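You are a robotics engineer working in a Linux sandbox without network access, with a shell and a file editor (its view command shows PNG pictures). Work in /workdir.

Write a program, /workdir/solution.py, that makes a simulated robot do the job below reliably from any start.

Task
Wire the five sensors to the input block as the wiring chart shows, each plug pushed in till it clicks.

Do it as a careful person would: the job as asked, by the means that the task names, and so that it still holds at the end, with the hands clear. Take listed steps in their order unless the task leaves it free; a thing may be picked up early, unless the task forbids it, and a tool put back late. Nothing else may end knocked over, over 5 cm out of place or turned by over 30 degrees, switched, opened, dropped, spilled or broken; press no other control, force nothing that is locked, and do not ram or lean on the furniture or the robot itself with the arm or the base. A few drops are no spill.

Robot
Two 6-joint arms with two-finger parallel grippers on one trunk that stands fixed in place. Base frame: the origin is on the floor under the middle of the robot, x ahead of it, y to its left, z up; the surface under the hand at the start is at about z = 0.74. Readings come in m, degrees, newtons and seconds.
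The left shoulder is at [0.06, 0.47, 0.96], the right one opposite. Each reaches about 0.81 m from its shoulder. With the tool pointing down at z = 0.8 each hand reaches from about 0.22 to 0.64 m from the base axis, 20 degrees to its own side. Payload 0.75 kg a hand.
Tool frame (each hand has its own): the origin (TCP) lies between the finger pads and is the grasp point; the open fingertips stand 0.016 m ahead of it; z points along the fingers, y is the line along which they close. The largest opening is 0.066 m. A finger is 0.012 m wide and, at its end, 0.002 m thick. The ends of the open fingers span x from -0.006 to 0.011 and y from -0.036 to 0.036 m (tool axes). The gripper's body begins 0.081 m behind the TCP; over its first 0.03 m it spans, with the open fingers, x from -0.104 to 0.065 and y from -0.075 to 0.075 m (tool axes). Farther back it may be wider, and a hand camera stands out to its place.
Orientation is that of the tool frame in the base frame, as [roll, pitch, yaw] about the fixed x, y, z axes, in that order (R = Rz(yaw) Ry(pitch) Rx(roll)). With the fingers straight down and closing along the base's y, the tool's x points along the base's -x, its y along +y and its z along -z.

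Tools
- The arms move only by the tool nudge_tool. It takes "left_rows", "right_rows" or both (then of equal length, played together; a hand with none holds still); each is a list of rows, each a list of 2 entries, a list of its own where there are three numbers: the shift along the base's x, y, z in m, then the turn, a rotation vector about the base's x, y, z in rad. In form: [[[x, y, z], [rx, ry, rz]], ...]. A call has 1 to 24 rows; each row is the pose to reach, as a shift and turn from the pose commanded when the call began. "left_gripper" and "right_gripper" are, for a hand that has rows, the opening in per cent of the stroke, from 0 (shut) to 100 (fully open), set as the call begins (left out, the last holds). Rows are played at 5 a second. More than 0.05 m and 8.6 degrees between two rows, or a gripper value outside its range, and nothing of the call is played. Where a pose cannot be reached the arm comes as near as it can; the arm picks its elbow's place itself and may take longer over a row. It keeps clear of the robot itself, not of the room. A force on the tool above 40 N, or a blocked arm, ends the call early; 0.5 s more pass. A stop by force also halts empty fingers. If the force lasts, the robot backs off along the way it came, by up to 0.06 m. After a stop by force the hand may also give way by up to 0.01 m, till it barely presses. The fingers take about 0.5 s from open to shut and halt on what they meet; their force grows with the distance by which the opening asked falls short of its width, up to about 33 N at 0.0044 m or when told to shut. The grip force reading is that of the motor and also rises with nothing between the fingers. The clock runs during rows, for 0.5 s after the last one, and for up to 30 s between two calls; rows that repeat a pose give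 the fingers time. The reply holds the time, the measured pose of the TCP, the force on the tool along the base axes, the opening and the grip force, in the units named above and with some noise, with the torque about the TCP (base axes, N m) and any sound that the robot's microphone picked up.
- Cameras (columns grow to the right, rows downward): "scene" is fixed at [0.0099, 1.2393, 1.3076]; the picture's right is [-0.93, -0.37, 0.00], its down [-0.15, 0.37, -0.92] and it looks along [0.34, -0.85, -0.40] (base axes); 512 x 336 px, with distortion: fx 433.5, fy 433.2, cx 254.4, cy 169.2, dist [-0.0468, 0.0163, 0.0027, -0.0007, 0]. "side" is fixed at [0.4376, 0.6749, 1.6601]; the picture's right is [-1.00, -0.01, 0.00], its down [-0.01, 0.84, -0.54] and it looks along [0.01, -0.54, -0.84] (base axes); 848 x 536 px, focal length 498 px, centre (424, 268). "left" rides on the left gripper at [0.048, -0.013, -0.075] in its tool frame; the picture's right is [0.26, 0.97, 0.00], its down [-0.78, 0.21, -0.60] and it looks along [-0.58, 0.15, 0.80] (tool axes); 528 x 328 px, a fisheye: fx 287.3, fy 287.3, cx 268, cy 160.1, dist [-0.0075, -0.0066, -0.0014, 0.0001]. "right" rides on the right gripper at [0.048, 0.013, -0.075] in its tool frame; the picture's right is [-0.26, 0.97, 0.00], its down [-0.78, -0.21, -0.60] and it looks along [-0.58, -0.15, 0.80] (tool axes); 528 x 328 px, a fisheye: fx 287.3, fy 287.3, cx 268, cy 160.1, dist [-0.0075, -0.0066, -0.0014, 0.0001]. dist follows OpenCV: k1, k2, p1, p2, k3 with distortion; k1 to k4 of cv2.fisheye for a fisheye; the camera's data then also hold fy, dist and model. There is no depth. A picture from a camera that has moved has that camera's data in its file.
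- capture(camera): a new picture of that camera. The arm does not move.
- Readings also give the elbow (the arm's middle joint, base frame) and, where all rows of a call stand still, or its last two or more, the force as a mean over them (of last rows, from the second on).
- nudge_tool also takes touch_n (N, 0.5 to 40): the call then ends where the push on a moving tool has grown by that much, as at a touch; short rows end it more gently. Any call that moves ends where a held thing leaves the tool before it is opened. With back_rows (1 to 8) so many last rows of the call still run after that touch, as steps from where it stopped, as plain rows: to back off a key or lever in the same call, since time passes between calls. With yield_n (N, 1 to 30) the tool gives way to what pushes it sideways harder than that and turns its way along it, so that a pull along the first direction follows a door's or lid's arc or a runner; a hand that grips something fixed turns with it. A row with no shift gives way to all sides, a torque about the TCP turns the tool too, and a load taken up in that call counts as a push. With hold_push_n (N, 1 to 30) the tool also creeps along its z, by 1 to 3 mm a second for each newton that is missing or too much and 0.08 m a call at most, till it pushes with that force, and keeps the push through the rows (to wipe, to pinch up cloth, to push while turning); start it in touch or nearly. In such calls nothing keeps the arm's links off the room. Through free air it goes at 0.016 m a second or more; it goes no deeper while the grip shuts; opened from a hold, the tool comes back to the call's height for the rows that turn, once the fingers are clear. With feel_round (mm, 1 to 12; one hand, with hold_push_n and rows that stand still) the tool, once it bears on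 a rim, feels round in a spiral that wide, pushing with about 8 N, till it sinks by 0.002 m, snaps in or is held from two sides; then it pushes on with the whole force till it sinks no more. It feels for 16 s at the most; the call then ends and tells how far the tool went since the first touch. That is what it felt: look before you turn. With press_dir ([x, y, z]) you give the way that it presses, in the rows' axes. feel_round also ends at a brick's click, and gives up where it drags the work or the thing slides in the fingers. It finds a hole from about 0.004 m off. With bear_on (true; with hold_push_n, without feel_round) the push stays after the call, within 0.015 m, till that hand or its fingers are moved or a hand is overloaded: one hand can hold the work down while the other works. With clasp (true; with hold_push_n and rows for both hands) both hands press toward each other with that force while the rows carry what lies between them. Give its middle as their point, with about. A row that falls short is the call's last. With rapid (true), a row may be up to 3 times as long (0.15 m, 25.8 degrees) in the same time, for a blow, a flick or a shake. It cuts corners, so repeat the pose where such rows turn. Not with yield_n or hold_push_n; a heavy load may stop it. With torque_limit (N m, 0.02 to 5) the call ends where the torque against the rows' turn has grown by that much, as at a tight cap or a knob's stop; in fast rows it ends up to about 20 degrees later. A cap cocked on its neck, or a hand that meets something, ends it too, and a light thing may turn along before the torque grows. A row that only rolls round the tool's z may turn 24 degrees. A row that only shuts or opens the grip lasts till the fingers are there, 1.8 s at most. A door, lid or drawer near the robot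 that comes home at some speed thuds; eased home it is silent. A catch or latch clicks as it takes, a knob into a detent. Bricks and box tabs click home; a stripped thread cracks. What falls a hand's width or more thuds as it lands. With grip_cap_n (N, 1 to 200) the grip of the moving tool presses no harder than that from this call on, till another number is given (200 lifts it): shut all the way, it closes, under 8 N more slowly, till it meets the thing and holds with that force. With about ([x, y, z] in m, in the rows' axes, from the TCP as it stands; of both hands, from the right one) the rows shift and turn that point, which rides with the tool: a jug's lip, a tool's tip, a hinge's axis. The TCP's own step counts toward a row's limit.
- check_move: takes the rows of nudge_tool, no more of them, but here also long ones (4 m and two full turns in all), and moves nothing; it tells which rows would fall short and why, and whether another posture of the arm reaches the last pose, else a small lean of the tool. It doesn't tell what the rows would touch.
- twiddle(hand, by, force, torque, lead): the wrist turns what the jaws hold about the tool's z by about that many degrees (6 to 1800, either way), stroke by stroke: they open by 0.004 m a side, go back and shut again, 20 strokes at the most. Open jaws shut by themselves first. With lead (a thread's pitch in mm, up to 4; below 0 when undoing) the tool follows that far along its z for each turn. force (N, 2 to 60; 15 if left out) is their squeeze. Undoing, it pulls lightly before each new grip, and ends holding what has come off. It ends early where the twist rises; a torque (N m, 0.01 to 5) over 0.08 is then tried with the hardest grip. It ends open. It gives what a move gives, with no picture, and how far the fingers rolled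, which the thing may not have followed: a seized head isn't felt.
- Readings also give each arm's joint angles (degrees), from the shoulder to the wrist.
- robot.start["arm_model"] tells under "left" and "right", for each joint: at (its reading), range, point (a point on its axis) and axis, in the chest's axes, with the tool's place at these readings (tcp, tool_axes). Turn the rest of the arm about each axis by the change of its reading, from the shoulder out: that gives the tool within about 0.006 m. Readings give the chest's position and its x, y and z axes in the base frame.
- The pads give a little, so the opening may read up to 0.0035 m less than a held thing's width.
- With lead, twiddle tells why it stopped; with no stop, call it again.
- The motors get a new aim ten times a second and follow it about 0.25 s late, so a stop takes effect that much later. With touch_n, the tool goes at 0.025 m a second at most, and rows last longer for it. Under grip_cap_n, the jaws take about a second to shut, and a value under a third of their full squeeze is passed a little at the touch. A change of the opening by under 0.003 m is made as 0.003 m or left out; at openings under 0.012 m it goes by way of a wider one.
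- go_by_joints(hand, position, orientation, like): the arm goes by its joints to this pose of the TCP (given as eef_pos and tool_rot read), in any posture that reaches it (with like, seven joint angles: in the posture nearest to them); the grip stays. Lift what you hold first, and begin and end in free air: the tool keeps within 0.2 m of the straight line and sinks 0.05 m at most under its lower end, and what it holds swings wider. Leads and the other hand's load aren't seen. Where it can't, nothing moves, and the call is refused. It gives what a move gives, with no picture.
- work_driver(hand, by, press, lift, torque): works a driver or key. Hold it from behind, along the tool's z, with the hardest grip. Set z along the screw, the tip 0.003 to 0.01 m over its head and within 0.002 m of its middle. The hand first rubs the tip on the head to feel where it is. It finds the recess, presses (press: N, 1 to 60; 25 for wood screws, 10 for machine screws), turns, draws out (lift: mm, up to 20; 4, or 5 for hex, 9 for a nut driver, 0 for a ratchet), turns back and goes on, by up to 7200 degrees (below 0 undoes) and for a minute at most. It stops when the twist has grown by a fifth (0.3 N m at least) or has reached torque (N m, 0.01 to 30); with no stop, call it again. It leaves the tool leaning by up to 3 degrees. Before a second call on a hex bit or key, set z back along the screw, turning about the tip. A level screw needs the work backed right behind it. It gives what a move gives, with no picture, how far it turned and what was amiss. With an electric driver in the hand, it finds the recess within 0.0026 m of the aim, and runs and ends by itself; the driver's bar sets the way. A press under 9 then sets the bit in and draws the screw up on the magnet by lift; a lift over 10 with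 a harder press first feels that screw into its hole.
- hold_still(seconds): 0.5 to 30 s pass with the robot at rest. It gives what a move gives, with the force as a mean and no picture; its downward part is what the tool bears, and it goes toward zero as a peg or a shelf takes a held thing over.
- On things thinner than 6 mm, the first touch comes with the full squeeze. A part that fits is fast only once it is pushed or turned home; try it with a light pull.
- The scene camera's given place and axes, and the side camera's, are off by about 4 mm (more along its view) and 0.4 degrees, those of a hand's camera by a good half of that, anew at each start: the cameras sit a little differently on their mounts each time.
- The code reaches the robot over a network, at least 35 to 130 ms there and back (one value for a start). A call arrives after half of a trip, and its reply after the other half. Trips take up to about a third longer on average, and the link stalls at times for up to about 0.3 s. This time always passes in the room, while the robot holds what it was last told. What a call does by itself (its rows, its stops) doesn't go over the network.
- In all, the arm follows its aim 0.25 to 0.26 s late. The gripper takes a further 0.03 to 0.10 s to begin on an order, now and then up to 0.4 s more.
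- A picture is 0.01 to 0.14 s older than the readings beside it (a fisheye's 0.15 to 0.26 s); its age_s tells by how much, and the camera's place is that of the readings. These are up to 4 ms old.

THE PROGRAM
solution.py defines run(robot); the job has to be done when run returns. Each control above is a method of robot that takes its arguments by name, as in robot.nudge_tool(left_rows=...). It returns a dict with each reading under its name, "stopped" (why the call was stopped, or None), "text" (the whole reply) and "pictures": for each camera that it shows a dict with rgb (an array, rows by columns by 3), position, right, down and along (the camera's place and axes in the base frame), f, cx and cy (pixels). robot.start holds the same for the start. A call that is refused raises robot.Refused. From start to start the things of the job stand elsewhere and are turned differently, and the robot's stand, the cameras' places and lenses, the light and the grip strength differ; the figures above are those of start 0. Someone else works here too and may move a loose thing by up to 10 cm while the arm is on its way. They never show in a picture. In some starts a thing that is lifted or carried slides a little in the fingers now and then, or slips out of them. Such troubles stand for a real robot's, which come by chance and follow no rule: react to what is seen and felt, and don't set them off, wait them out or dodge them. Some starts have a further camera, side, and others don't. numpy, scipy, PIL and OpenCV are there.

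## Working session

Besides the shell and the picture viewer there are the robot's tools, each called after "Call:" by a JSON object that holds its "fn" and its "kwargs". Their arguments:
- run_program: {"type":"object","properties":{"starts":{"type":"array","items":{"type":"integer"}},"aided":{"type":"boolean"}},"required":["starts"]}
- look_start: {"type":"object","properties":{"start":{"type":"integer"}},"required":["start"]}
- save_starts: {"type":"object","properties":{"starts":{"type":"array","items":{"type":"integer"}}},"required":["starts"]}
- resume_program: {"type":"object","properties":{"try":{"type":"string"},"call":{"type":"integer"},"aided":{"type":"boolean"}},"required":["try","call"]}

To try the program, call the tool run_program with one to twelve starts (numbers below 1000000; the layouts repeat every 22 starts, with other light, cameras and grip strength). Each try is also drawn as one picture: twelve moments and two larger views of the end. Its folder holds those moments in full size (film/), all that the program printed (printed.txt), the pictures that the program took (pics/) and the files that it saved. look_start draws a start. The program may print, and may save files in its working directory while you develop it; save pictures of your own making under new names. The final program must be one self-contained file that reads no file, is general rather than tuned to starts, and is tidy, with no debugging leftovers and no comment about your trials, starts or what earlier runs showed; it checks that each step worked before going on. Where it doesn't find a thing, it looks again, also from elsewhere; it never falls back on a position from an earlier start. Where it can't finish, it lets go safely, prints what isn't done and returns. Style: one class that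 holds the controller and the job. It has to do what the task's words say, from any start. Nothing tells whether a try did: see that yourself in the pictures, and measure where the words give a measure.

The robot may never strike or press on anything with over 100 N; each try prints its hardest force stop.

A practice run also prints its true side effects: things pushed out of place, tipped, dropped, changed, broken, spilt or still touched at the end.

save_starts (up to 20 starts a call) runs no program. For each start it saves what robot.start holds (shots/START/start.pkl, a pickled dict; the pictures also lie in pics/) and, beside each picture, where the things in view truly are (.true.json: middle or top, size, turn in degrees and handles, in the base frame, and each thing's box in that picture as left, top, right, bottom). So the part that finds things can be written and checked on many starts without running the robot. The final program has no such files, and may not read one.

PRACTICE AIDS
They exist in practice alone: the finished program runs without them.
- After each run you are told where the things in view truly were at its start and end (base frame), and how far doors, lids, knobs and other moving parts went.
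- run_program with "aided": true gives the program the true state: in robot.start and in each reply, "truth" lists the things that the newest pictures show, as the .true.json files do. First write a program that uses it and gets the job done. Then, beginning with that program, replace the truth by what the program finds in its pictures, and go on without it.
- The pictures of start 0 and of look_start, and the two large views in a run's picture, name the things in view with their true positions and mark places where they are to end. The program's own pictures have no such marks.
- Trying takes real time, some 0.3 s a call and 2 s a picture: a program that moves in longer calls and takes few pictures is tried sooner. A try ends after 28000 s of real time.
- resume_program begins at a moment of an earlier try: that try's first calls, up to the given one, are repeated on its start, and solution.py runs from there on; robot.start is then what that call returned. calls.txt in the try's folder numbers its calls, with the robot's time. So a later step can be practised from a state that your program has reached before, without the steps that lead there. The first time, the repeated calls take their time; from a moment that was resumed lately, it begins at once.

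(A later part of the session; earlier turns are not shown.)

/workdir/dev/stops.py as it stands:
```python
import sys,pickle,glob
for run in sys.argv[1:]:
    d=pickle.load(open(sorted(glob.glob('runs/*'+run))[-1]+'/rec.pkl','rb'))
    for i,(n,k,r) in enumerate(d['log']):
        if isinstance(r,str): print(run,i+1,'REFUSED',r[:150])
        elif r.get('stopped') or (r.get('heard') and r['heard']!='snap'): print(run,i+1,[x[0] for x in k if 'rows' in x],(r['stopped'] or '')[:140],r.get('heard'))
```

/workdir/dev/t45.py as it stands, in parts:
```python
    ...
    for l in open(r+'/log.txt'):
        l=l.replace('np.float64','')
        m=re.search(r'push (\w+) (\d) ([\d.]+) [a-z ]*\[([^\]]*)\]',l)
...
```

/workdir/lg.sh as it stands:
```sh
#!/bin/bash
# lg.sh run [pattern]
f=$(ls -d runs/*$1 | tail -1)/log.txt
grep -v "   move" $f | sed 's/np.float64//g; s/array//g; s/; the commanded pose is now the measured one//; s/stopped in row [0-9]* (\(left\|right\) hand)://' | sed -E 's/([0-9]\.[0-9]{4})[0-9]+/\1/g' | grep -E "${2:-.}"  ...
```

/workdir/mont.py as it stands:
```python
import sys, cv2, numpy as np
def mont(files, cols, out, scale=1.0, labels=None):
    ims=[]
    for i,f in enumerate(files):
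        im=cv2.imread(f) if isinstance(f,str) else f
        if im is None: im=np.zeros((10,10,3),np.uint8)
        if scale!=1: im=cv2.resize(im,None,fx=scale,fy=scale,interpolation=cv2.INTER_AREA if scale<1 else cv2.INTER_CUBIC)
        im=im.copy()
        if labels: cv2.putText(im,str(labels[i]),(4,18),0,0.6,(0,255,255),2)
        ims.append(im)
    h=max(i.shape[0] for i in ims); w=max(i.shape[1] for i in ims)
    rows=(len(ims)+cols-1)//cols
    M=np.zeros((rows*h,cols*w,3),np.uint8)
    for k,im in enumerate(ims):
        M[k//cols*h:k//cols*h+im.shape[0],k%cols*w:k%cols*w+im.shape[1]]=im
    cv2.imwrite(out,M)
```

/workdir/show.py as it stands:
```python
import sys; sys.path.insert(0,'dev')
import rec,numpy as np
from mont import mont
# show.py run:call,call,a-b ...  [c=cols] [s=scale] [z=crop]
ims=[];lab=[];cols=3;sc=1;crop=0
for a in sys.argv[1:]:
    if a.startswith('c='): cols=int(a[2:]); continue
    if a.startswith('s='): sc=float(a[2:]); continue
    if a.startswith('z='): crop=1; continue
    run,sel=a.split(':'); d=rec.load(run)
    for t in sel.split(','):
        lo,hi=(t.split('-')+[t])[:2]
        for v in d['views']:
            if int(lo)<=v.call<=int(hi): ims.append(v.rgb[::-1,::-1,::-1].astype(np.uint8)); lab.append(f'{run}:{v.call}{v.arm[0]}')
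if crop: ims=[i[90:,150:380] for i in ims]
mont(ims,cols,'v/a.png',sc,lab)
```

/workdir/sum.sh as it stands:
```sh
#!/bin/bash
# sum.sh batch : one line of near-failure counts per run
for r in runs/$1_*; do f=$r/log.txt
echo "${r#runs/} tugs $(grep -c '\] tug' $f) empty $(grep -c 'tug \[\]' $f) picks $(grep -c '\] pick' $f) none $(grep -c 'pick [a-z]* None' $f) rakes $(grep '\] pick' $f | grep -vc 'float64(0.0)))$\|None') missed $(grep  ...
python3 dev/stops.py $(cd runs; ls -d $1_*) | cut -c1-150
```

Call:
{"fn": "run_program", "kwargs": {"starts": [350,351,352,354,355,356,357,358,359,360,361,362]}}

```text
start 350: the program ran to its end; ended at 816 s after 527 calls; force stops 1, the hardest at 40 N; side effects: none; picture: runs/045_start350/film.png
truly, at the start (base frame, m): sensor lead middle [0.489, 0.019, 0.743]; sensor plug middle [0.532, 0.347, 0.746], turned -9.0 degrees; sensor plug middle [0.432, -0.3, 0.747], turned -173.0 degrees; sensor lead middle [0.378, 0.05, 0.743]; sensor plug middle [0.387, 0.385, 0.747], turned 179.0 degrees; sensor plug middle [0.373, -0.285, 0.747], turned -179.0 degrees; sensor lead middle [0.409, 0.123, 0.744]; sensor plug middle [0.415, 0.456, 0.746], turned 177.0 degrees; sensor plug middle [0.484, -0.189, 0.747], turned 33.0 degrees; sensor lead middle [0.468, 0.183, 0.743]; sensor plug middle [0.458, 0.518, 0.747], turned 2.0 degrees; sensor plug middle [0.492, -0.15, 0.747], turned -171.0 degrees; sensor lead middle [0.519, 0.09, 0.744]; sensor plug middle [0.498, 0.402, 0.746], turned 161.0 degrees; sensor plug middle [0.529, -0.232, 0.746], turned 1.0 degrees
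truly, at the end (base frame, m): sensor lead middle [0.42, 0.118, 0.756]; sensor plug middle [0.549, 0.241, 0.789], turned 84.0 degrees; sensor plug middle [0.55, -0.084, 0.79], turned 96.0 degrees; sensor lead middle [0.437, 0.049, 0.761]; sensor plug middle [0.55, 0.293, 0.79], turned 91.0 degrees; sensor plug middle [0.55, -0.21, 0.79], turned -144.0 degrees; sensor lead middle [0.445, 0.13, 0.76]; sensor plug middle [0.55, 0.397, 0.789], turned -84.0 degrees; sensor plug middle [0.55, -0.126, 0.789], turned -95.0 degrees; sensor lead middle [0.439, 0.205, 0.756]; sensor plug middle [0.549, 0.449, 0.79], turned -87.0 degrees; sensor plug middle [0.55, -0.042, 0.79], turned -95.0 degrees; sensor lead middle [0.422, 0.149, 0.759]; sensor plug middle [0.55, 0.345, 0.79], turned 88.0 degrees; sensor plug middle [0.55, 0.0, 0.79], turned -92.0 degrees
[61] TROUBLE a plug slipped out of the left hand
[150] LAY DOWN right [ 0.415 -0.199  0.765]
[169] stray right [ 0.413 -0.199  0.747] [ 0.413 -0.203  0.747]

start 351: the program ran to its end; ended at 1809 s after 1199 calls; force stops 4, the hardest at 40 N; side effects: none; picture: runs/045_start351/film.png
truly, at the start (base frame, m): sensor lead middle [0.419, 0.118, 0.743]; sensor plug middle [0.401, 0.452, 0.747], turned 3.0 degrees; sensor plug middle [0.436, -0.216, 0.747], turned -176.0 degrees; sensor lead middle [0.536, 0.233, 0.743]; sensor plug middle [0.488, 0.561, 0.746], turned -179.0 degrees; sensor plug middle [0.601, -0.095, 0.746], turned 8.0 degrees; sensor lead middle [0.486, 0.155, 0.743]; sensor plug middle [0.48, 0.49, 0.747], turned 0.0 degrees; sensor plug middle [0.49, -0.18, 0.747], turned -179.0 degrees; sensor lead middle [0.526, 0.193, 0.744]; sensor plug middle [0.521, 0.527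, 0.746], turned -176.0 degrees; sensor plug middle [0.521, -0.141, 0.746], turned -1.0 degrees; sensor lead middle [0.562, 0.098, 0.744]; sensor plug middle [0.582, 0.432, 0.746], turned 180.0 degrees; sensor plug middle [0.543, -0.236, 0.746], turned -3.0 degrees
truly, at the end (base frame, m): sensor lead middle [0.496, 0.187, 0.768]; sensor plug middle [0.6, 0.447, 0.79], turned 90.0 degrees; sensor plug middle [0.6, -0.076, 0.79], turned -90.0 degrees; sensor lead middle [0.488, 0.375, 0.743]; sensor plug middle [0.416, 0.702, 0.747], turned -168.0 degrees; sensor plug middle [0.568, 0.05, 0.747], turned -166.0 degrees; sensor lead middle [0.448, 0.141, 0.757]; sensor plug middle [0.6, 0.291, 0.79], turned 88.0 degrees; sensor plug middle [0.6, -0.034, 0.79], turned -92.0 degrees; sensor lead middle [0.483, 0.254, 0.756]; sensor plug middle [0.6, 0.499, 0.789], turned 87.0 degrees; sensor plug middle [0.599, 0.008, 0.789], turned -97.0 degrees; sensor lead middle [0.456, 0.206, 0.756]; sensor plug middle [0.6, 0.395, 0.789], turned 86.0 degrees; sensor plug middle [0.599, 0.05, 0.789], turned -94.0 degrees
[75] LAY DOWN right [ 0.459 -0.277  0.765]
[86] stray right [ 0.459 -0.279  0.747] [ 0.459 -0.283  0.747]
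[128] NO CLICK right rim
[147] NO CLICK right stuck
[150] LAY DOWN right [ 0.429 -0.146  0.765]
[161] stray right [ 0.429 -0.147  0.747] [ 0.427 -0.149  0.747]
[189] NO CLICK right rim
[201] NO CLICK right rim
[213] NO CLICK right rim
[217] LAY DOWN right [ 0.459 -0.146  0.765]
[228] stray right [ 0.457 -0.149  0.747] [ 0.463 -0.151  0.747]
[238] LAY DOWN right [ 0.429 -0.146  0.765]
[249] stray right [ 0.429 -0.146  0.747] [ 0.432 -0.147  0.747]
[273] NO CLICK right rim
[309] TROUBLE a plug slipped out of the right hand
[1199] Not wired: DISC.

start 352: the program ran to its end; ended at 632 s after 422 calls; force stops 1, the hardest at 40 N; side effects: none; picture: runs/045_start352/film.png
truly, at the start (base frame, m): sensor lead middle [0.353, 0.096, 0.744]; sensor plug middle [0.396, 0.426, 0.746], turned 170.0 degrees; sensor plug middle [0.34, -0.238, 0.746], turned -2.0 degrees; sensor lead middle [0.368, 0.173, 0.743]; sensor plug middle [0.346, 0.498, 0.747], turned -11.0 degrees; sensor plug middle [0.387, -0.158, 0.747], turned -176.0 degrees; sensor lead middle [0.484, 0.014, 0.743]; sensor plug middle [0.526, 0.346, 0.747], turned 175.0 degrees; sensor plug middle [0.429, -0.316, 0.747], turned 172.0 degrees; sensor lead middle [0.405, 0.098, 0.743]; sensor plug middle [0.411, 0.432, 0.747], turned 178.0 degrees; sensor plug middle [0.399, -0.237, 0.747], turned -3.0 degrees; sensor lead middle [0.453, 0.078, 0.744]; sensor plug middle [0.449, 0.412, 0.746], turned 2.0 degrees; sensor plug middle [0.51, -0.242, 0.747], turned -145.0 degrees
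truly, at the end (base frame, m): sensor lead middle [0.444, 0.133, 0.764]; sensor plug middle [0.549, 0.397, 0.79], turned 89.0 degrees; sensor plug middle [0.55, -0.126, 0.79], turned 90.0 degrees; sensor lead middle [0.412, 0.073, 0.757]; sensor plug middle [0.55, 0.241, 0.79], turned -78.0 degrees; sensor plug middle [0.55, -0.084, 0.79], turned -92.0 degrees; sensor lead middle [0.461, 0.126, 0.756]; sensor plug middle [0.55, 0.345, 0.79], turned 89.0 degrees; sensor plug middle [0.55, 0.0, 0.79], turned -90.0 degrees; sensor lead middle [0.437, 0.048, 0.761]; sensor plug middle [0.55, 0.293, 0.79], turned -88.0 degrees; sensor plug middle [0.55, -0.21, 0.79], turned -95.0 degrees; sensor lead middle [0.442, 0.196, 0.758]; sensor plug middle [0.549, 0.449, 0.789], turned -85.0 degrees; sensor plug middle [0.549, -0.042, 0.789], turned -93.0 degrees

start 354: the program ran to its end; ended at 566 s after 375 calls; force stops 1, the hardest at 40 N; side effects: none; picture: runs/045_start354/film.png
truly, at the start (base frame, m): sensor lead middle [0.313, 0.132, 0.743]; sensor plug middle [0.297, 0.466, 0.747], turned 1.0 degrees; sensor plug middle [0.352, -0.198, 0.747], turned -162.0 degrees; sensor lead middle [0.345, 0.188, 0.743]; sensor plug middle [0.334, 0.522, 0.747], turned -177.0 degrees; sensor plug middle [0.357, -0.147, 0.747], turned -178.0 degrees; sensor lead middle [0.287, -0.01, 0.743]; sensor plug middle [0.278, 0.324, 0.746], turned -3.0 degrees; sensor plug middle [0.294, -0.344, 0.746], turned -179.0 degrees; sensor lead middle [0.391, 0.132, 0.743]; sensor plug middle [0.377, 0.467, 0.747], turned 2.0 degrees; sensor plug middle [0.404, -0.202, 0.747], turned -177.0 degrees; sensor lead middle [0.377, -0.001, 0.743]; sensor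 plug middle [0.357, 0.333, 0.747], turned -176.0 degrees; sensor plug middle [0.397, -0.335, 0.747], turned -176.0 degrees
truly, at the end (base frame, m): sensor lead middle [0.386, 0.042, 0.766]; sensor plug middle [0.5, 0.293, 0.79], turned -89.0 degrees; sensor plug middle [0.5, -0.21, 0.79], turned -88.0 degrees; sensor lead middle [0.35, 0.091, 0.757]; sensor plug middle [0.5, 0.241, 0.79], turned -8.0 degrees; sensor plug middle [0.5, -0.084, 0.79], turned 112.0 degrees; sensor lead middle [0.357, 0.141, 0.757]; sensor plug middle [0.499, 0.345, 0.79], turned -87.0 degrees; sensor plug middle [0.5, 0.0, 0.79], turned -91.0 degrees; sensor lead middle [0.397, 0.136, 0.759]; sensor plug middle [0.5, 0.397, 0.79], turned -74.0 degrees; sensor plug middle [0.5, -0.126, 0.79], turned -91.0 degrees; sensor lead middle [0.392, 0.205, 0.757]; sensor plug middle [0.5, 0.449, 0.79], turned 89.0 degrees; sensor plug middle [0.5, -0.041, 0.789], turned 93.0 degrees

start 355: the program ran to its end; ended at 570 s after 379 calls; force stops 1, the hardest at 40 N; side effects: none; picture: runs/045_start355/film.png
truly, at the start (base frame, m): sensor lead middle [0.348, -0.031, 0.743]; sensor plug middle [0.339, 0.303, 0.747], turned 1.0 degrees; sensor plug middle [0.357, -0.366, 0.747], turned -177.0 degrees; sensor lead middle [0.386, 0.053, 0.743]; sensor plug middle [0.394, 0.387, 0.746], turned -178.0 degrees; sensor plug middle [0.386, -0.28, 0.746], turned 5.0 degrees; sensor lead middle [0.374, -0.032, 0.743]; sensor plug middle [0.374, 0.3, 0.747], turned -177.0 degrees; sensor plug middle [0.412, -0.361, 0.747], turned -175.0 degrees; sensor lead middle [0.463, -0.071, 0.743]; sensor plug middle [0.476, 0.264, 0.747], turned -3.0 degrees; sensor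 plug middle [0.449, -0.405, 0.747], turned 178.0 degrees; sensor lead middle [0.508, -0.01, 0.743]; sensor plug middle [0.532, 0.324, 0.747], turned 177.0 degrees; sensor plug middle [0.485, -0.344, 0.747], turned 176.0 degrees
truly, at the end (base frame, m): sensor lead middle [0.435, -0.108, 0.764]; sensor plug middle [0.55, 0.143, 0.79], turned -84.0 degrees; sensor plug middle [0.55, -0.36, 0.789], turned -118.0 degrees; sensor lead middle [0.407, -0.044, 0.755]; sensor plug middle [0.55, 0.091, 0.79], turned 87.0 degrees; sensor plug middle [0.55, -0.234, 0.79], turned 91.0 degrees; sensor lead middle [0.444, -0.012, 0.764]; sensor plug middle [0.549, 0.247, 0.789], turned 86.0 degrees; sensor plug middle [0.55, -0.276, 0.789], turned 93.0 degrees; sensor lead middle [0.438, 0.053, 0.756]; sensor plug middle [0.55, 0.299, 0.789], turned 16.0 degrees; sensor plug middle [0.55, -0.192, 0.789], turned 164.0 degrees; sensor lead middle [0.427, 0.027, 0.758]; sensor plug middle [0.549, 0.195, 0.789], turned 84.0 degrees; sensor plug middle [0.55, -0.15, 0.79], turned -130.0 degrees

start 356: the program ran to its end; ended at 565 s after 383 calls; force stops 0; side effects: none; picture: runs/045_start356/film.png
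truly, at the start (base frame, m): sensor lead middle [0.298, 0.085, 0.743]; sensor plug middle [0.299, 0.42, 0.747], turned 0.0 degrees; sensor plug middle [0.297, -0.249, 0.747], turned -179.0 degrees; sensor lead middle [0.343, 0.125, 0.743]; sensor plug middle [0.334, 0.46, 0.747], turned -178.0 degrees; sensor plug middle [0.354, -0.21, 0.747], turned -178.0 degrees; sensor lead middle [0.461, -0.033, 0.743]; sensor plug middle [0.476, 0.302, 0.747], turned 180.0 degrees; sensor plug middle [0.444, -0.367, 0.747], turned 177.0 degrees; sensor lead middle [0.397, 0.101, 0.744]; sensor plug middle [0.407, 0.43, 0.746], turned 2.0 degrees; sensor plug middle [0.436, -0.226, 0.748], turned -161.0 degrees; sensor lead middle [0.417, 0.035, 0.743]; sensor plug middle [0.442, 0.368, 0.746], turned 176.0 degrees; sensor plug middle [0.396, -0.296, 0.746], turned -16.0 degrees; wiring chart middle [0.708, 0.177, 0.873], turned -81.0 degrees
truly, at the end (base frame, m): sensor lead middle [0.391, 0.0, 0.76]; sensor plug middle [0.5, 0.243, 0.79], turned 90.0 degrees; sensor plug middle [0.5, -0.26, 0.79], turned 90.0 degrees; sensor lead middle [0.399, 0.086, 0.758]; sensor plug middle [0.5, 0.347, 0.79], turned 76.0 degrees; sensor plug middle [0.5, -0.176, 0.79], turned -99.0 degrees; sensor lead middle [0.363, 0.094, 0.759]; sensor plug middle [0.5, 0.295, 0.789], turned 86.0 degrees; sensor plug middle [0.5, -0.05, 0.79], turned -146.0 degrees; sensor lead middle [0.38, 0.092, 0.758]; sensor plug middle [0.499, 0.192, 0.789], turned -87.0 degrees; sensor plug middle [0.5, -0.134, 0.79], turned -91.0 degrees; sensor lead middle [0.405, 0.129, 0.758]; sensor plug middle [0.499, 0.398, 0.79], turned 89.0 degrees; sensor plug middle [0.5, -0.092, 0.79], turned 91.0 degrees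; wiring chart middle [0.708, 0.177, 0.873], turned -81.0 degrees

start 357: the program ran to its end; ended at 672 s after 424 calls; force stops 0; side effects: none; picture: runs/045_start357/film.png
truly, at the start (base frame, m): sensor lead middle [0.314, -0.091, 0.744]; sensor plug middle [0.319, 0.239, 0.747], turned -178.0 degrees; sensor plug middle [0.352, -0.421, 0.746], turned 6.0 degrees; sensor lead middle [0.268, 0.062, 0.743]; sensor plug middle [0.254, 0.394, 0.747], turned -176.0 degrees; sensor plug middle [0.316, -0.264, 0.747], turned -165.0 degrees; sensor lead middle [0.306, -0.013, 0.743]; sensor plug middle [0.325, 0.319, 0.746], turned -1.0 degrees; sensor plug middle [0.286, -0.344, 0.746], turned -170.0 degrees; sensor lead middle [0.388, 0.07, 0.743]; sensor plug middle [0.358, 0.397, 0.747], turned -173.0 degrees; sensor plug middle [0.437, -0.254, 0.747], turned -8.0 degrees; sensor lead middle [0.42, 0.024, 0.744]; sensor plug middle [0.44, 0.357, 0.746], turned 176.0 degrees; sensor plug middle [0.401, -0.31, 0.746], turned -3.0 degrees; wiring chart middle [0.671, -0.003, 0.873], turned -78.0 degrees
truly, at the end (base frame, m): sensor lead middle [0.347, 0.035, 0.762]; sensor plug middle [0.449, 0.297, 0.79], turned 88.0 degrees; sensor plug middle [0.45, -0.226, 0.789], turned 97.0 degrees; sensor lead middle [0.335, -0.06, 0.763]; sensor plug middle [0.449, 0.193, 0.789], turned -85.0 degrees; sensor plug middle [0.45, -0.31, 0.79], turned -91.0 degrees; sensor lead middle [0.342, -0.044, 0.758]; sensor plug middle [0.45, 0.141, 0.79], turned -89.0 degrees; sensor plug middle [0.45, -0.184, 0.79], turned -90.0 degrees; sensor lead middle [0.363, 0.055, 0.755]; sensor plug middle [0.45, 0.245, 0.79], turned -40.0 degrees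; sensor plug middle [0.45, -0.1, 0.79], turned 90.0 degrees; sensor lead middle [0.338, 0.099, 0.757]; sensor plug middle [0.45, 0.349, 0.79], turned -88.0 degrees; sensor plug middle [0.45, -0.142, 0.79], turned -94.0 degrees
[153] LAY DOWN right [ 0.329 -0.37   0.765]
[164] stray right [ 0.326 -0.372  0.747] [ 0.325 -0.384  0.747]

start 358: the program ran to its end; ended at 669 s after 425 calls; force stops 0; side effects: none; picture: runs/045_start358/film.png
truly, at the start (base frame, m): sensor lead middle [0.31, 0.066, 0.743]; sensor plug middle [0.309, 0.4, 0.747], turned 0.0 degrees; sensor plug middle [0.311, -0.269, 0.747], turned -179.0 degrees; sensor lead middle [0.368, 0.121, 0.743]; sensor plug middle [0.372, 0.455, 0.747], turned 180.0 degrees; sensor plug middle [0.365, -0.214, 0.747], turned 180.0 degrees; sensor lead middle [0.415, 0.014, 0.743]; sensor plug middle [0.403, 0.348, 0.747], turned -174.0 degrees; sensor plug middle [0.425, -0.321, 0.747], turned -178.0 degrees; sensor lead middle [0.464, 0.156, 0.743]; sensor plug middle [0.46, 0.49, 0.746], turned 0.0 degrees; sensor plug middle [0.47, -0.179, 0.746], turned -173.0 degrees; sensor lead middle [0.467, 0.004, 0.744]; sensor plug middle [0.45, 0.336, 0.746], turned 0.0 degrees; sensor plug middle [0.498, -0.329, 0.746], turned -177.0 degrees; wiring chart middle [0.665, 0.094, 0.873], turned -92.0 degrees
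truly, at the end (base frame, m): sensor lead middle [0.387, -0.008, 0.764]; sensor plug middle [0.5, 0.243, 0.79], turned 90.0 degrees; sensor plug middle [0.5, -0.26, 0.79], turned -93.0 degrees; sensor lead middle [0.396, 0.085, 0.763]; sensor plug middle [0.499, 0.347, 0.789], turned -83.0 degrees; sensor plug middle [0.499, -0.176, 0.791], turned -86.0 degrees; sensor lead middle [0.375, 0.065, 0.754]; sensor plug middle [0.5, 0.191, 0.79], turned -88.0 degrees; sensor plug middle [0.5, -0.134, 0.79], turned -91.0 degrees; sensor lead middle [0.387, 0.158, 0.759]; sensor plug middle [0.5, 0.399, 0.79], turned 61.0 degrees; sensor plug middle [0.5, -0.092, 0.79], turned 91.0 degrees; sensor lead middle [0.367, 0.085, 0.757]; sensor plug middle [0.5, 0.295, 0.79], turned -89.0 degrees; sensor plug middle [0.5, -0.05, 0.79], turned -91.0 degrees; wiring chart middle [0.665, 0.094, 0.873], turned -92.0 degrees
[283] LAY DOWN left [0.33  0.471 0.765]
[294] stray left [0.33  0.469 0.747] [0.327 0.498 0.747]
[322] NO CLICK left rim

start 359: the program ran to its end; ended at 650 s after 419 calls; force stops 0; side effects: none; picture: runs/045_start359/film.png
truly, at the start (base frame, m): sensor lead middle [0.305, 0.037, 0.743]; sensor plug middle [0.313, 0.371, 0.747], turned -1.0 degrees; sensor plug middle [0.298, -0.298, 0.747], turned 180.0 degrees; sensor lead middle [0.345, 0.169, 0.743]; sensor plug middle [0.351, 0.503, 0.747], turned 180.0 degrees; sensor plug middle [0.342, -0.166, 0.747], turned 179.0 degrees; sensor lead middle [0.487, 0.015, 0.743]; sensor plug middle [0.476, 0.346, 0.747], turned 2.0 degrees; sensor plug middle [0.478, -0.318, 0.747], turned -180.0 degrees; sensor lead middle [0.467, 0.163, 0.743]; sensor plug middle [0.465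, 0.498, 0.747], turned -1.0 degrees; sensor plug middle [0.472, -0.171, 0.747], turned -178.0 degrees; sensor lead middle [0.45, 0.096, 0.743]; sensor plug middle [0.441, 0.431, 0.747], turned -177.0 degrees; sensor plug middle [0.46, -0.239, 0.747], turned -178.0 degrees
truly, at the end (base frame, m): sensor lead middle [0.395, 0.13, 0.768]; sensor plug middle [0.5, 0.397, 0.79], turned -89.0 degrees; sensor plug middle [0.5, -0.126, 0.79], turned -94.0 degrees; sensor lead middle [0.392, 0.057, 0.76]; sensor plug middle [0.5, 0.293, 0.79], turned -32.0 degrees; sensor plug middle [0.5, -0.21, 0.79], turned -95.0 degrees; sensor lead middle [0.356, 0.143, 0.758]; sensor plug middle [0.5, 0.345, 0.79], turned 89.0 degrees; sensor plug middle [0.5, 0.0, 0.789], turned -94.0 degrees; sensor lead middle [0.345, 0.073, 0.757]; sensor plug middle [0.499, 0.241, 0.789], turned -86.0 degrees; sensor plug middle [0.5, -0.084, 0.79], turned 149.0 degrees; sensor lead middle [0.387, 0.199, 0.759]; sensor plug middle [0.5, 0.449, 0.79], turned -89.0 degrees; sensor plug middle [0.5, -0.042, 0.79], turned -92.0 degrees
[220] LAY DOWN left [0.33  0.454 0.765]
[231] stray left [0.328 0.455 0.747] [0.326 0.456 0.747]

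start 360: the program ran to its end; ended at 665 s after 429 calls; force stops 0; side effects: none; picture: runs/045_start360/film.png
truly, at the start (base frame, m): sensor lead middle [0.379, -0.041, 0.744]; sensor plug middle [0.367, 0.292, 0.746], turned 1.0 degrees; sensor plug middle [0.391, -0.374, 0.746], turned 176.0 degrees; sensor lead middle [0.383, 0.029, 0.745]; sensor plug middle [0.373, 0.363, 0.746], turned 1.0 degrees; sensor plug middle [0.433, -0.3, 0.746], turned -161.0 degrees; sensor lead middle [0.445, 0.021, 0.743]; sensor plug middle [0.417, 0.354, 0.746], turned 4.0 degrees; sensor plug middle [0.457, -0.31, 0.746], turned 172.0 degrees; sensor lead middle [0.457, 0.103, 0.744]; sensor plug middle [0.436, 0.436, 0.746], turned -177.0 degrees; sensor plug middle [0.493, -0.226, 0.746], turned 12.0 degrees; sensor lead middle [0.522, 0.036, 0.743]; sensor plug middle [0.518, 0.371, 0.747], turned -178.0 degrees; sensor plug middle [0.529, -0.299, 0.747], turned -179.0 degrees
truly, at the end (base frame, m): sensor lead middle [0.438, -0.013, 0.76]; sensor plug middle [0.55, 0.243, 0.789], turned -85.0 degrees; sensor plug middle [0.55, -0.26, 0.789], turned -95.0 degrees; sensor lead middle [0.443, 0.083, 0.768]; sensor plug middle [0.549, 0.346, 0.789], turned -92.0 degrees; sensor plug middle [0.55, -0.176, 0.789], turned -87.0 degrees; sensor lead middle [0.427, 0.041, 0.757]; sensor plug middle [0.55, 0.191, 0.79], turned -90.0 degrees; sensor plug middle [0.549, -0.135, 0.789], turned -89.0 degrees; sensor lead middle [0.437, 0.152, 0.757]; sensor plug middle [0.55, 0.399, 0.79], turned 88.0 degrees; sensor plug middle [0.55, -0.092, 0.79], turned 92.0 degrees; sensor lead middle [0.487, 0.096, 0.758]; sensor plug middle [0.55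, 0.295, 0.789], turned 86.0 degrees; sensor plug middle [0.55, -0.05, 0.79], turned 91.0 degrees

start 361: the program ran to its end; ended at 603 s after 390 calls; force stops 0; side effects: none; picture: runs/045_start361/film.png
truly, at the start (base frame, m): sensor lead middle [0.244, -0.057, 0.743]; sensor plug middle [0.267, 0.272, 0.747], turned -180.0 degrees; sensor plug middle [0.242, -0.388, 0.747], turned -177.0 degrees; sensor lead middle [0.286, -0.122, 0.744]; sensor plug middle [0.219, 0.203, 0.747], turned 22.0 degrees; sensor plug middle [0.323, -0.454, 0.746], turned -172.0 degrees; sensor lead middle [0.362, -0.116, 0.743]; sensor plug middle [0.355, 0.218, 0.747], turned -176.0 degrees; sensor plug middle [0.368, -0.451, 0.747], turned -179.0 degrees; sensor lead middle [0.329, -0.017, 0.743]; sensor plug middle [0.336, 0.317, 0.747], turned -2.0 degrees; sensor plug middle [0.35, -0.349, 0.747], turned -166.0 degrees; sensor lead middle [0.439, -0.196, 0.743]; sensor plug middle [0.393, 0.136, 0.747], turned -172.0 degrees; sensor plug middle [0.488, -0.527, 0.747], turned -171.0 degrees; wiring chart middle [0.686, -0.148, 0.873], turned -74.0 degrees
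truly, at the end (base frame, m): sensor lead middle [0.334, -0.108, 0.767]; sensor plug middle [0.449, 0.143, 0.789], turned -56.0 degrees; sensor plug middle [0.45, -0.36, 0.79], turned -87.0 degrees; sensor lead middle [0.297, -0.088, 0.758]; sensor plug middle [0.45, 0.091, 0.79], turned -88.0 degrees; sensor plug middle [0.45, -0.234, 0.79], turned -91.0 degrees; sensor lead middle [0.337, 0.055, 0.756]; sensor plug middle [0.45, 0.299, 0.79], turned 74.0 degrees; sensor plug middle [0.45, -0.192, 0.79], turned -118.0 degrees; sensor lead middle [0.349, -0.016, 0.76]; sensor plug middle [0.45, 0.247, 0.79], turned 93.0 degrees; sensor plug middle [0.45, -0.276, 0.79], turned -56.0 degrees; sensor lead middle [0.311, 0.011, 0.759]; sensor plug middle [0.45, 0.195, 0.79], turned -89.0 degrees; sensor plug middle [0.449, -0.15, 0.79], turned -90.0 degrees

start 362: the program ran to its end; ended at 744 s after 486 calls; force stops 0; side effects: none; picture: runs/045_start362/film.png
truly, at the start (base frame, m): sensor lead middle [0.354, -0.117, 0.746]; sensor plug middle [0.317, 0.21, 0.746], turned 6.0 degrees; sensor plug middle [0.387, -0.439, 0.746], turned 166.0 degrees; sensor lead middle [0.354, 0.084, 0.744]; sensor plug middle [0.369, 0.418, 0.746], turned 178.0 degrees; sensor plug middle [0.347, -0.25, 0.746], turned 5.0 degrees; sensor lead middle [0.38, -0.042, 0.743]; sensor plug middle [0.392, 0.292, 0.747], turned 180.0 degrees; sensor plug middle [0.358, -0.375, 0.747], turned 178.0 degrees; sensor lead middle [0.426, 0.069, 0.743]; sensor plug middle [0.45, 0.403, 0.747], turned -4.0 degrees; sensor plug middle [0.401, -0.265, 0.747], turned 177.0 degrees; sensor lead middle [0.461, -0.104, 0.743]; sensor plug middle [0.446, 0.23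, 0.747], turned -177.0 degrees; sensor plug middle [0.477, -0.438, 0.747], turned -177.0 degrees
truly, at the end (base frame, m): sensor lead middle [0.359, -0.009, 0.758]; sensor plug middle [0.5, 0.141, 0.79], turned -89.0 degrees; sensor plug middle [0.5, -0.184, 0.79], turned -91.0 degrees; sensor lead middle [0.4, 0.034, 0.762]; sensor plug middle [0.5, 0.297, 0.79], turned 88.0 degrees; sensor plug middle [0.5, -0.226, 0.79], turned 90.0 degrees; sensor lead middle [0.387, -0.058, 0.759]; sensor plug middle [0.5, 0.193, 0.79], turned 147.0 degrees; sensor plug middle [0.5, -0.31, 0.789], turned -108.0 degrees; sensor lead middle [0.387, 0.097, 0.756]; sensor plug middle [0.5, 0.349, 0.79], turned 89.0 degrees; sensor plug middle [0.5, -0.142, 0.79], turned -161.0 degrees; sensor lead middle [0.418, 0.044, 0.759]; sensor plug middle [0.499, 0.245, 0.789], turned 86.0 degrees; sensor plug middle [0.5, -0.101, 0.79], turned 93.0 degrees
[63] MISSED left 0.0
```

```bash
cd /workdir; ./sum.sh 045 | head -12; ./lg.sh 045_start351 "====|pick|place|firm|try|LAY|stray|calib|stretch|tug|TROUBLE|SNAG|stands|MISSED" 190 | head -120
```

```text
045_start350 tugs 8 empty 0 picks 12 none 0 rakes 3 missed 0 noclick 0 lay 1 trouble 1 calib 2 rechecks 2
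045_start351 tugs 10 empty 0 picks 33 none 0 rakes 2 missed 0 noclick 6 lay 4 trouble 1 calib 2 rechecks 2
045_start352 tugs 4 empty 0 picks 10 none 0 rakes 1 missed 0 noclick 0 lay 0 trouble 0 calib 2 rechecks 2
045_start354 tugs 4 empty 0 picks 10 none 0 rakes 0 missed 0 noclick 0 lay 0 trouble 0 calib 2 rechecks 2
045_start355 tugs 4 empty 0 picks 10 none 0 rakes 0 missed 0 noclick 0 lay 0 trouble 0 calib 2 rechecks 2
045_start356 tugs 4 empty 0 picks 10 none 0 rakes 0 missed 0 noclick 0 lay 0 trouble 0 calib 2 rechecks 2
045_start357 tugs 5 empty 0 picks 11 none 0 rakes 1 missed 0 noclick 0 lay 1 trouble 0 calib 2 rechecks 2
045_start358 tugs 4 empty 0 picks 11 none 0 rakes 0 missed 0 noclick 1 lay 1 trouble 0 calib 2 rechecks 2
045_start359 tugs 4 empty 0 picks 11 none 0 rakes 1 missed 0 noclick 0 lay 1 trouble 0 calib 2 rechecks 2
045_start360 tugs 4 empty 0 picks 10 none 0 rakes 0 missed 0 noclick 0 lay 0 trouble 0 calib 2 rechecks 2
045_start361 tugs 4 empty 0 picks 10 none 0 rakes 0 missed 0 noclick 0 lay 0 trouble 0 calib 2 rechecks 2
045_start362 tugs 6 empty 1 picks 11 none 0 rakes 3 missed 1 noclick 0 lay 0 trouble 0 calib 2 rechecks 2
[27] calibrated left 36 [5, 3] 0.2462
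[27] calibrated right 38 [4, 5] 0.3061
[35] ===== AIR 1
[47] pick left (([0.5839, 0.4262, 0.747 ]), 90, (0.91)) (0.0, (1.47), (([ 90.,  10., -18.]), 0.019, (0.0)))
[54]   place [-0.1  0.8 14.8] ends [1.6 1.4]
[61] tug [((0.0261), (0.658))]
[63] pick right (([ 0.5472, -0.2022,  0.747 ]), -93, (0.93)) (0.0, (3.0), (([-93.,   0.,   0.]), (0.024), (0.0)))
[70]   place [-0.3 -0.8  8.7] ends [-1.  -1.9]
[74] stretch 0.6651 0.0334 [ 8. -5. -5.] [10. 10. -5.] 
[75] LAY DOWN right [ 0.459 -0.277  0.765]
[86] stray right [ 0.459 -0.279  0.747] [ 0.459 -0.283  0.747]
[88] pick right (([ 0.4593, -0.2832,  0.747 ]), -90, (0.93)) (0.0, (0.0), (([-90.,  36.,   0.]), (0.024), (0.0)))
[95]   place [ 0.9  0.3 12.4] ends [-3.4 -4.6]
[98] stretch 0.6462 0.0008 [ 8. -3. -4.] [ 8.  6. -6.] 
[99] stretch 0.6664 0.0398 [  6. -11.  -4.] [ 8. 13. -4.] 
[105] firm left [-0.  -0.3] 0.0124 [ 0.3 -0.3] 
[106] firm right [0.  0.5] 0.0119 [-0.2 -0.6] 
[118] try left [0. 0.] [ 0.9  0.4 27.7] click 0.0159 23
[128] try right [0. 0.] [-0.3  0.9 27.5] rim 0.028 14
[129] stands right [-6.  -2.8] [0.03 0.04]
[132] firm right [-0.5  1. ] 0.0119 [-0.7 -0.1] 
[147] try right [ 0.2 -1. ] [ 0.7 -1.  28. ] stuck 0.0217 38
[148] stands right [ 5.8 -5.8] [0.02 0.02]
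[150] LAY DOWN right [ 0.429 -0.146  0.765]
[161] stray right [ 0.429 -0.147  0.747] [ 0.427 -0.149  0.747]
[163] pick right (([ 0.4267, -0.1483,  0.747 ]), -90, (0.82)) ((0.4), (0.0), (([-90.,  36.,   0.]), 0.024, (0.038)))
[175]   place [ 0.9  0.3 13.7] ends [-0.8 -3.8]
[181] firm right [-0.   0.2] 0.0119 [-0.  -2.6] 
[189] try right [ 0.2 -0.5] [-0.7  0.1 28.8] rim 0.0266 14
[190] stands right [ 3.2 -1.2] [0.04 0.07]
[193] firm right [-0.   0.2] 0.0119 [-0.  -2.6] 
[201] try right [ 1.  -0.8] [ 0.9  0.2 28. ] rim 0.0272 14
[202] stands right [ 4.1 -1.2] [0.01 0.06]
[205] firm right [-0.3  0.2] 0.0119 [-0.3 -2.6] 
[213] try right [ 0.  -1.8] [ 0.8 -1.4 26.3] rim 0.026 14
[214] stands right [-5.2 -1.4] [0.03 0.05]
[217] firm right [-4.5  4. ] 0.0119 [-4.5  1.1] TIPPED
[217] LAY DOWN right [ 0.459 -0.146  0.765]
[228] stray right [ 0.457 -0.149  0.747] [ 0.463 -0.151  0.747]
[230] pick right (([ 0.4623, -0.1512,  0.747 ]), -86, (0.92)) ((0.51), (3.0), (([-86.,   0.,   0.]), (0.0205), (0.0)))
[237]   place [-4.  -2.4  8.8] ends [-1.3 -2.2]
[238] LAY DOWN right [ 0.429 -0.146  0.765]
[249] stray right [ 0.429 -0.146  0.747] [ 0.432 -0.147  0.747]
[251] pick right (([ 0.4304, -0.147 ,  0.747 ]), -85, (0.91)) ((0.02), (0.57), (([-85.,  36.,  12.]), 0.019, (0.0)))
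[259]   place [ 1.2  0.9 15.1] ends [-3.  -4.2]
[265] firm right [0.  0.3] 0.0121 [ 0.1 -0.4] 
[273] try right [-1. -1.] [-1.3 -1.5 28.1] rim 0.0277 14
[274] stands right [-5.9 -1.6] [0.03 0.05]
[277] firm right [-1.   0.5] 0.0121 [-0.9 -0.2] 
[288] try right [1.2 1.2] [ 1.   0.9 28.9] click 0.0186 20
[290] ===== BEAM 2
[301] pick right (([ 0.5209, -0.1343,  0.747 ]), -91, (0.93)) (0.0, (1.16), (([-91.,  17.,  12.]), (0.024), (0.0)))
[308]   place [-0.   0.9 13.1] ends [-0.7 -1.5]
[309] TROUBLE a plug slipped out of the right hand
[320] pick right (([ 0.5211, -0.1344,  0.747 ]), -90, (0.94)) (0.0, (1.16), (([-90.,  17.,  12.]), (0.024), (0.0)))
[327]   place [-0.  -0.3 13. ] ends [-0.  -1.3]
[333] tug [((0.027), (0.656))]
[335] pick left (([0.5254, 0.4961, 0.747 ]), 90, (0.94)) (0.0, (0.0), (([90., 10.,  0.]), (0.024), (0.0)))
[342]   place [ 0.1 -0.3 11.1] ends [1.1 0.6]
[345] stretch 0.6645 0.0275 [-1. -5. -0.] [10. 14. -3.] 
[351] firm left [-0. -0.] 0.0119 [0.3 0. ] 
[352] firm right [-0.5 -0.3] 0.0119 [-0.5 -1.5] 
[363] try left [0.2 0.2] [-0.  -0.1 28.3] click 0.0166 20
[380] try right [1.2 1. ] [ 0.6  0.7 27.7] click 0.0165 17
[382] ===== SPEED 3
[393] pick right (([ 0.492 , -0.1702,  0.747 ]), -79, (0.94)) (0.0, (0.0), (([-79.,  24.,   0.]), (0.024), (0.0)))
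[400]   place [-0.4 -0.1 11.1] ends [-1.9 -2.5]
[406] tug [((0.0231), (0.654))]
[408] pick left (([0.4787, 0.4625, 0.747 ]), 84, (0.84)) ((0.65), (0.0), (([84., 10.,  0.]), 0.024, (0.038)))
[419]   place [ 1.  -0.  10.8] ends [0.4 0.5]
[423] stretch 0.6634 0.0285 [ 9. -6. -4.] [10. 14. -4.] 
[429] firm left [0. 0.] 0.0124 [ 0.1 -0.1] 
[430] firm right [-0.3  0. ] 0.0124 [-0.3 -0.3] 
[439] try left [0.2 0. ] [ 1.1 -0.2 28.4] click 0.0153 14
[453] try right [1. 1.] [ 1.8  1.  27.9] click 0.0166 23
[455] ===== GUARD 4
[465] pick left (([0.4032, 0.4479, 0.747 ]), 91, (0.93)) (0.0, (0.0), (([91., 10.,  0.]), (0.024), (0.0)))
[472]   place [-0.6 -0.3 11.3] ends [1.8 1.8]
[478] tug [((0.0259), (0.653))]
[480] pick right (([ 0.4451, -0.1746,  0.747 ]), -72, (0.94)) (0.0, (0.0), (([-72.,  17.,   0.]), (0.024), (0.0)))
[487]   place [-0.6 -1.2 11.3] ends [-2.5 -3.3]
[490] stretch 0.6655 0.0237 [ 6. -5. -4.] [ 7. 11. -4.] 
[496] firm left [-0.5 -0.2] 0.0121 [-0.5 -0.3] 
[497] firm right [-0.2  0.3] 0.0124 [-0.2 -0.3] 
[506] try left [0.5 0. ] [-0.3 -0.8 28.1] click 0.0152 14
[517] try right [1.2 1. ] [ 1.3  0.9 29. ] click 0.0162 14
[519] ===== DISC 6
[537] pick left (([0.4916, 0.558 , 0.747 ]), 98, (0.94)) (0.0, (0.0), (([98., 10.,  0.]), (0.024), (0.0)))
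[544]   place [ 1.   1.4 11. ] ends [1.4 1.4]
[558] tug [((0.0374), (0.646))]
[565] tug [((0.0241), (0.655))]
[578] tug [((0.0312), (0.656))]
[585] tug [((0.029), (0.656))]
[601] pick left (([0.4181, 0.673 , 0.747 ]), 99, (0.94)) ((2.0), (0.0), (([99., 10.,  0.]), (0.024), (0.0)))
[608]   place [-1.   1.  11.3] ends [1.6 1.3]
[622] tug [((0.0302), (0.65))]
[644] pick left (([0.4198, 0.7008, 0.747 ]), 100, (0.94)) ((2.0), (0.0), (([100.,  10.,   0.]), (0.024), (0.0)))
[651]   place [-0.5  0.4 10.9] ends [1.3 1.1]
[674] pick left (([0.4214, 0.7014, 0.747 ]), 101, (0.94)) ((4.0), (0.0), (([101.,  10.,   0.]), (0.024), (0.0)))
[681]   place [-1.1  0.6 11. ] ends [1.8 1.3]
[704] pick left (([0.4208, 0.7007, 0.747 ]), 101, (0.94)) ((6.0), (0.0), (([101.,  10.,   0.]), (0.024), (0.0)))
[711]   place [-0.3  1.1 10.8] ends [1.3 0.9]
[734] pick left (([0.4194, 0.6979, 0.747 ]), 100, (0.94)) ((8.0), (0.0), (([100.,  10.,   0.]), (0.024), (0.0)))
[741]   place [ 0.1  0.3 11.2] ends [1.6 1.4]
[764] pick left (([0.4175, 0.6964, 0.747 ]), 99, (0.94)) ((8.0), (0.0), (([99., 10.,  0.]), (0.024), (0.0)))
[771]   place [-0.4 -0.1 10.8] ends [1.3 0.9]
[794] pick left (([0.414 , 0.6939, 0.747 ]), 99, (0.94)) ((4.0), (0.0), (([99., 10.,  0.]), (0.024), (0.0)))
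[801]   place [-0.3  0.7 10.8] ends [1.3 0.9]
[824] pick left (([0.4111, 0.691 , 0.747 ]), 100, (0.94)) ((4.0), (0.0), (([100.,  10.,   0.]), (0.024), (0.0)))
[831]   place [-0.  -0.1 10.9] ends [1.6 1.3]
[854] pick left (([0.4074, 0.6887, 0.747 ]), 100, (0.94)) ((4.0), (0.0), (([100.,  10.,   0.]), (0.024), (0.0)))
[861]   place [ 1.  -0.4 10.5] ends [1.4 1. ]
[882] ===== AIR 1
[882] ===== BEAM 2
[882] ===== SPEED 3
[882] ===== GUARD 4
[882] ===== DISC 6
[900] pick left (([0.4042, 0.686 , 0.747 ]), 101, (0.94)) (0.0, (0.0), (([101.,  10.,   0.]), (0.024), (0.0)))
[907]   place [-0.5  0.2 10.8] ends [1.3 1. ]
[930] pick left (([0.4025, 0.6857, 0.747 ]), 102, (0.94)) ((2.0), (0.0), (([102.,  10.,   0.]), (0.024), (0.0)))
```

```bash
cd /workdir && sed -n '/^\[519\] =====/,/^\[655\]/p' runs/045_start351/log.txt | sed 's/np.float64//g; s/array//g' | grep -v "   move 1 True" | cut -c1-220; python3 show.py 045_start351:519-600 c=5 s=0.62
```

```text
[519] ===== DISC 6
[535] survey left [(0.492, 0.559, 97, (0.92))]
[535] survey right [(0.602, -0.084, -83, (0.7))]
[537]   close left 0.92 [(([0.4916, 0.558 ]), 98, (0.94))]
[537] pick left (([0.4916, 0.558 , 0.747 ]), 98, (0.94)) (0.0, (0.0), (([98., 10.,  0.]), (0.024), (0.0)))
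[543]   lowest 0.0008 gap 0.0126 [-4. -2.  8.]
[544]   place [ 1.   1.4 11. ] ends [1.4 1.4]
[558] survey right [(0.594, -0.047, 105, (0.67))]
[558] tug [((0.0374), (0.646))]
[565] survey right [(0.59, -0.023, -76, (0.78))]
[565] tug [((0.0241), (0.655))]
[578] survey right [(0.583, 0.008, -75, (0.72))]
[578] tug [((0.0312), (0.656))]
[585] survey right [(0.576, 0.037, -73, (0.76))]
[585] tug [((0.029), (0.656))]
[599] survey left [(0.418, 0.675, 100, (0.92))]
[599] survey right [(0.575, 0.038, -73, (0.76))]
[601]   close left 0.92 [(([0.4181, 0.673 ]), 99, (0.94))]
[601] pick left (([0.4181, 0.673 , 0.747 ]), 99, (0.94)) ((2.0), (0.0), (([99., 10.,  0.]), (0.024), (0.0)))
[607]   lowest 0.0006 gap 0.0126 [-4. -2.  3.]
[608]   place [-1.   1.  11.3] ends [1.6 1.3]
[622] survey right [(0.566, 0.068, -73, (0.74))]
[622] tug [((0.0302), (0.65))]
[642] survey left [(0.42, 0.703, 100, (0.92))]
[642] survey right [(0.566, 0.067, -72, (0.75))]
[644]   close left 0.92 [(([0.4198, 0.7008]), 100, (0.94))]
[644] pick left (([0.4198, 0.7008, 0.747 ]), 100, (0.94)) ((2.0), (0.0), (([100.,  10.,   0.]), (0.024), (0.0)))
[650]   lowest 0.0003 gap 0.0126 [-6. -4.  5.]
[651]   place [-0.5  0.4 10.9] ends [1.3 1.1]
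```

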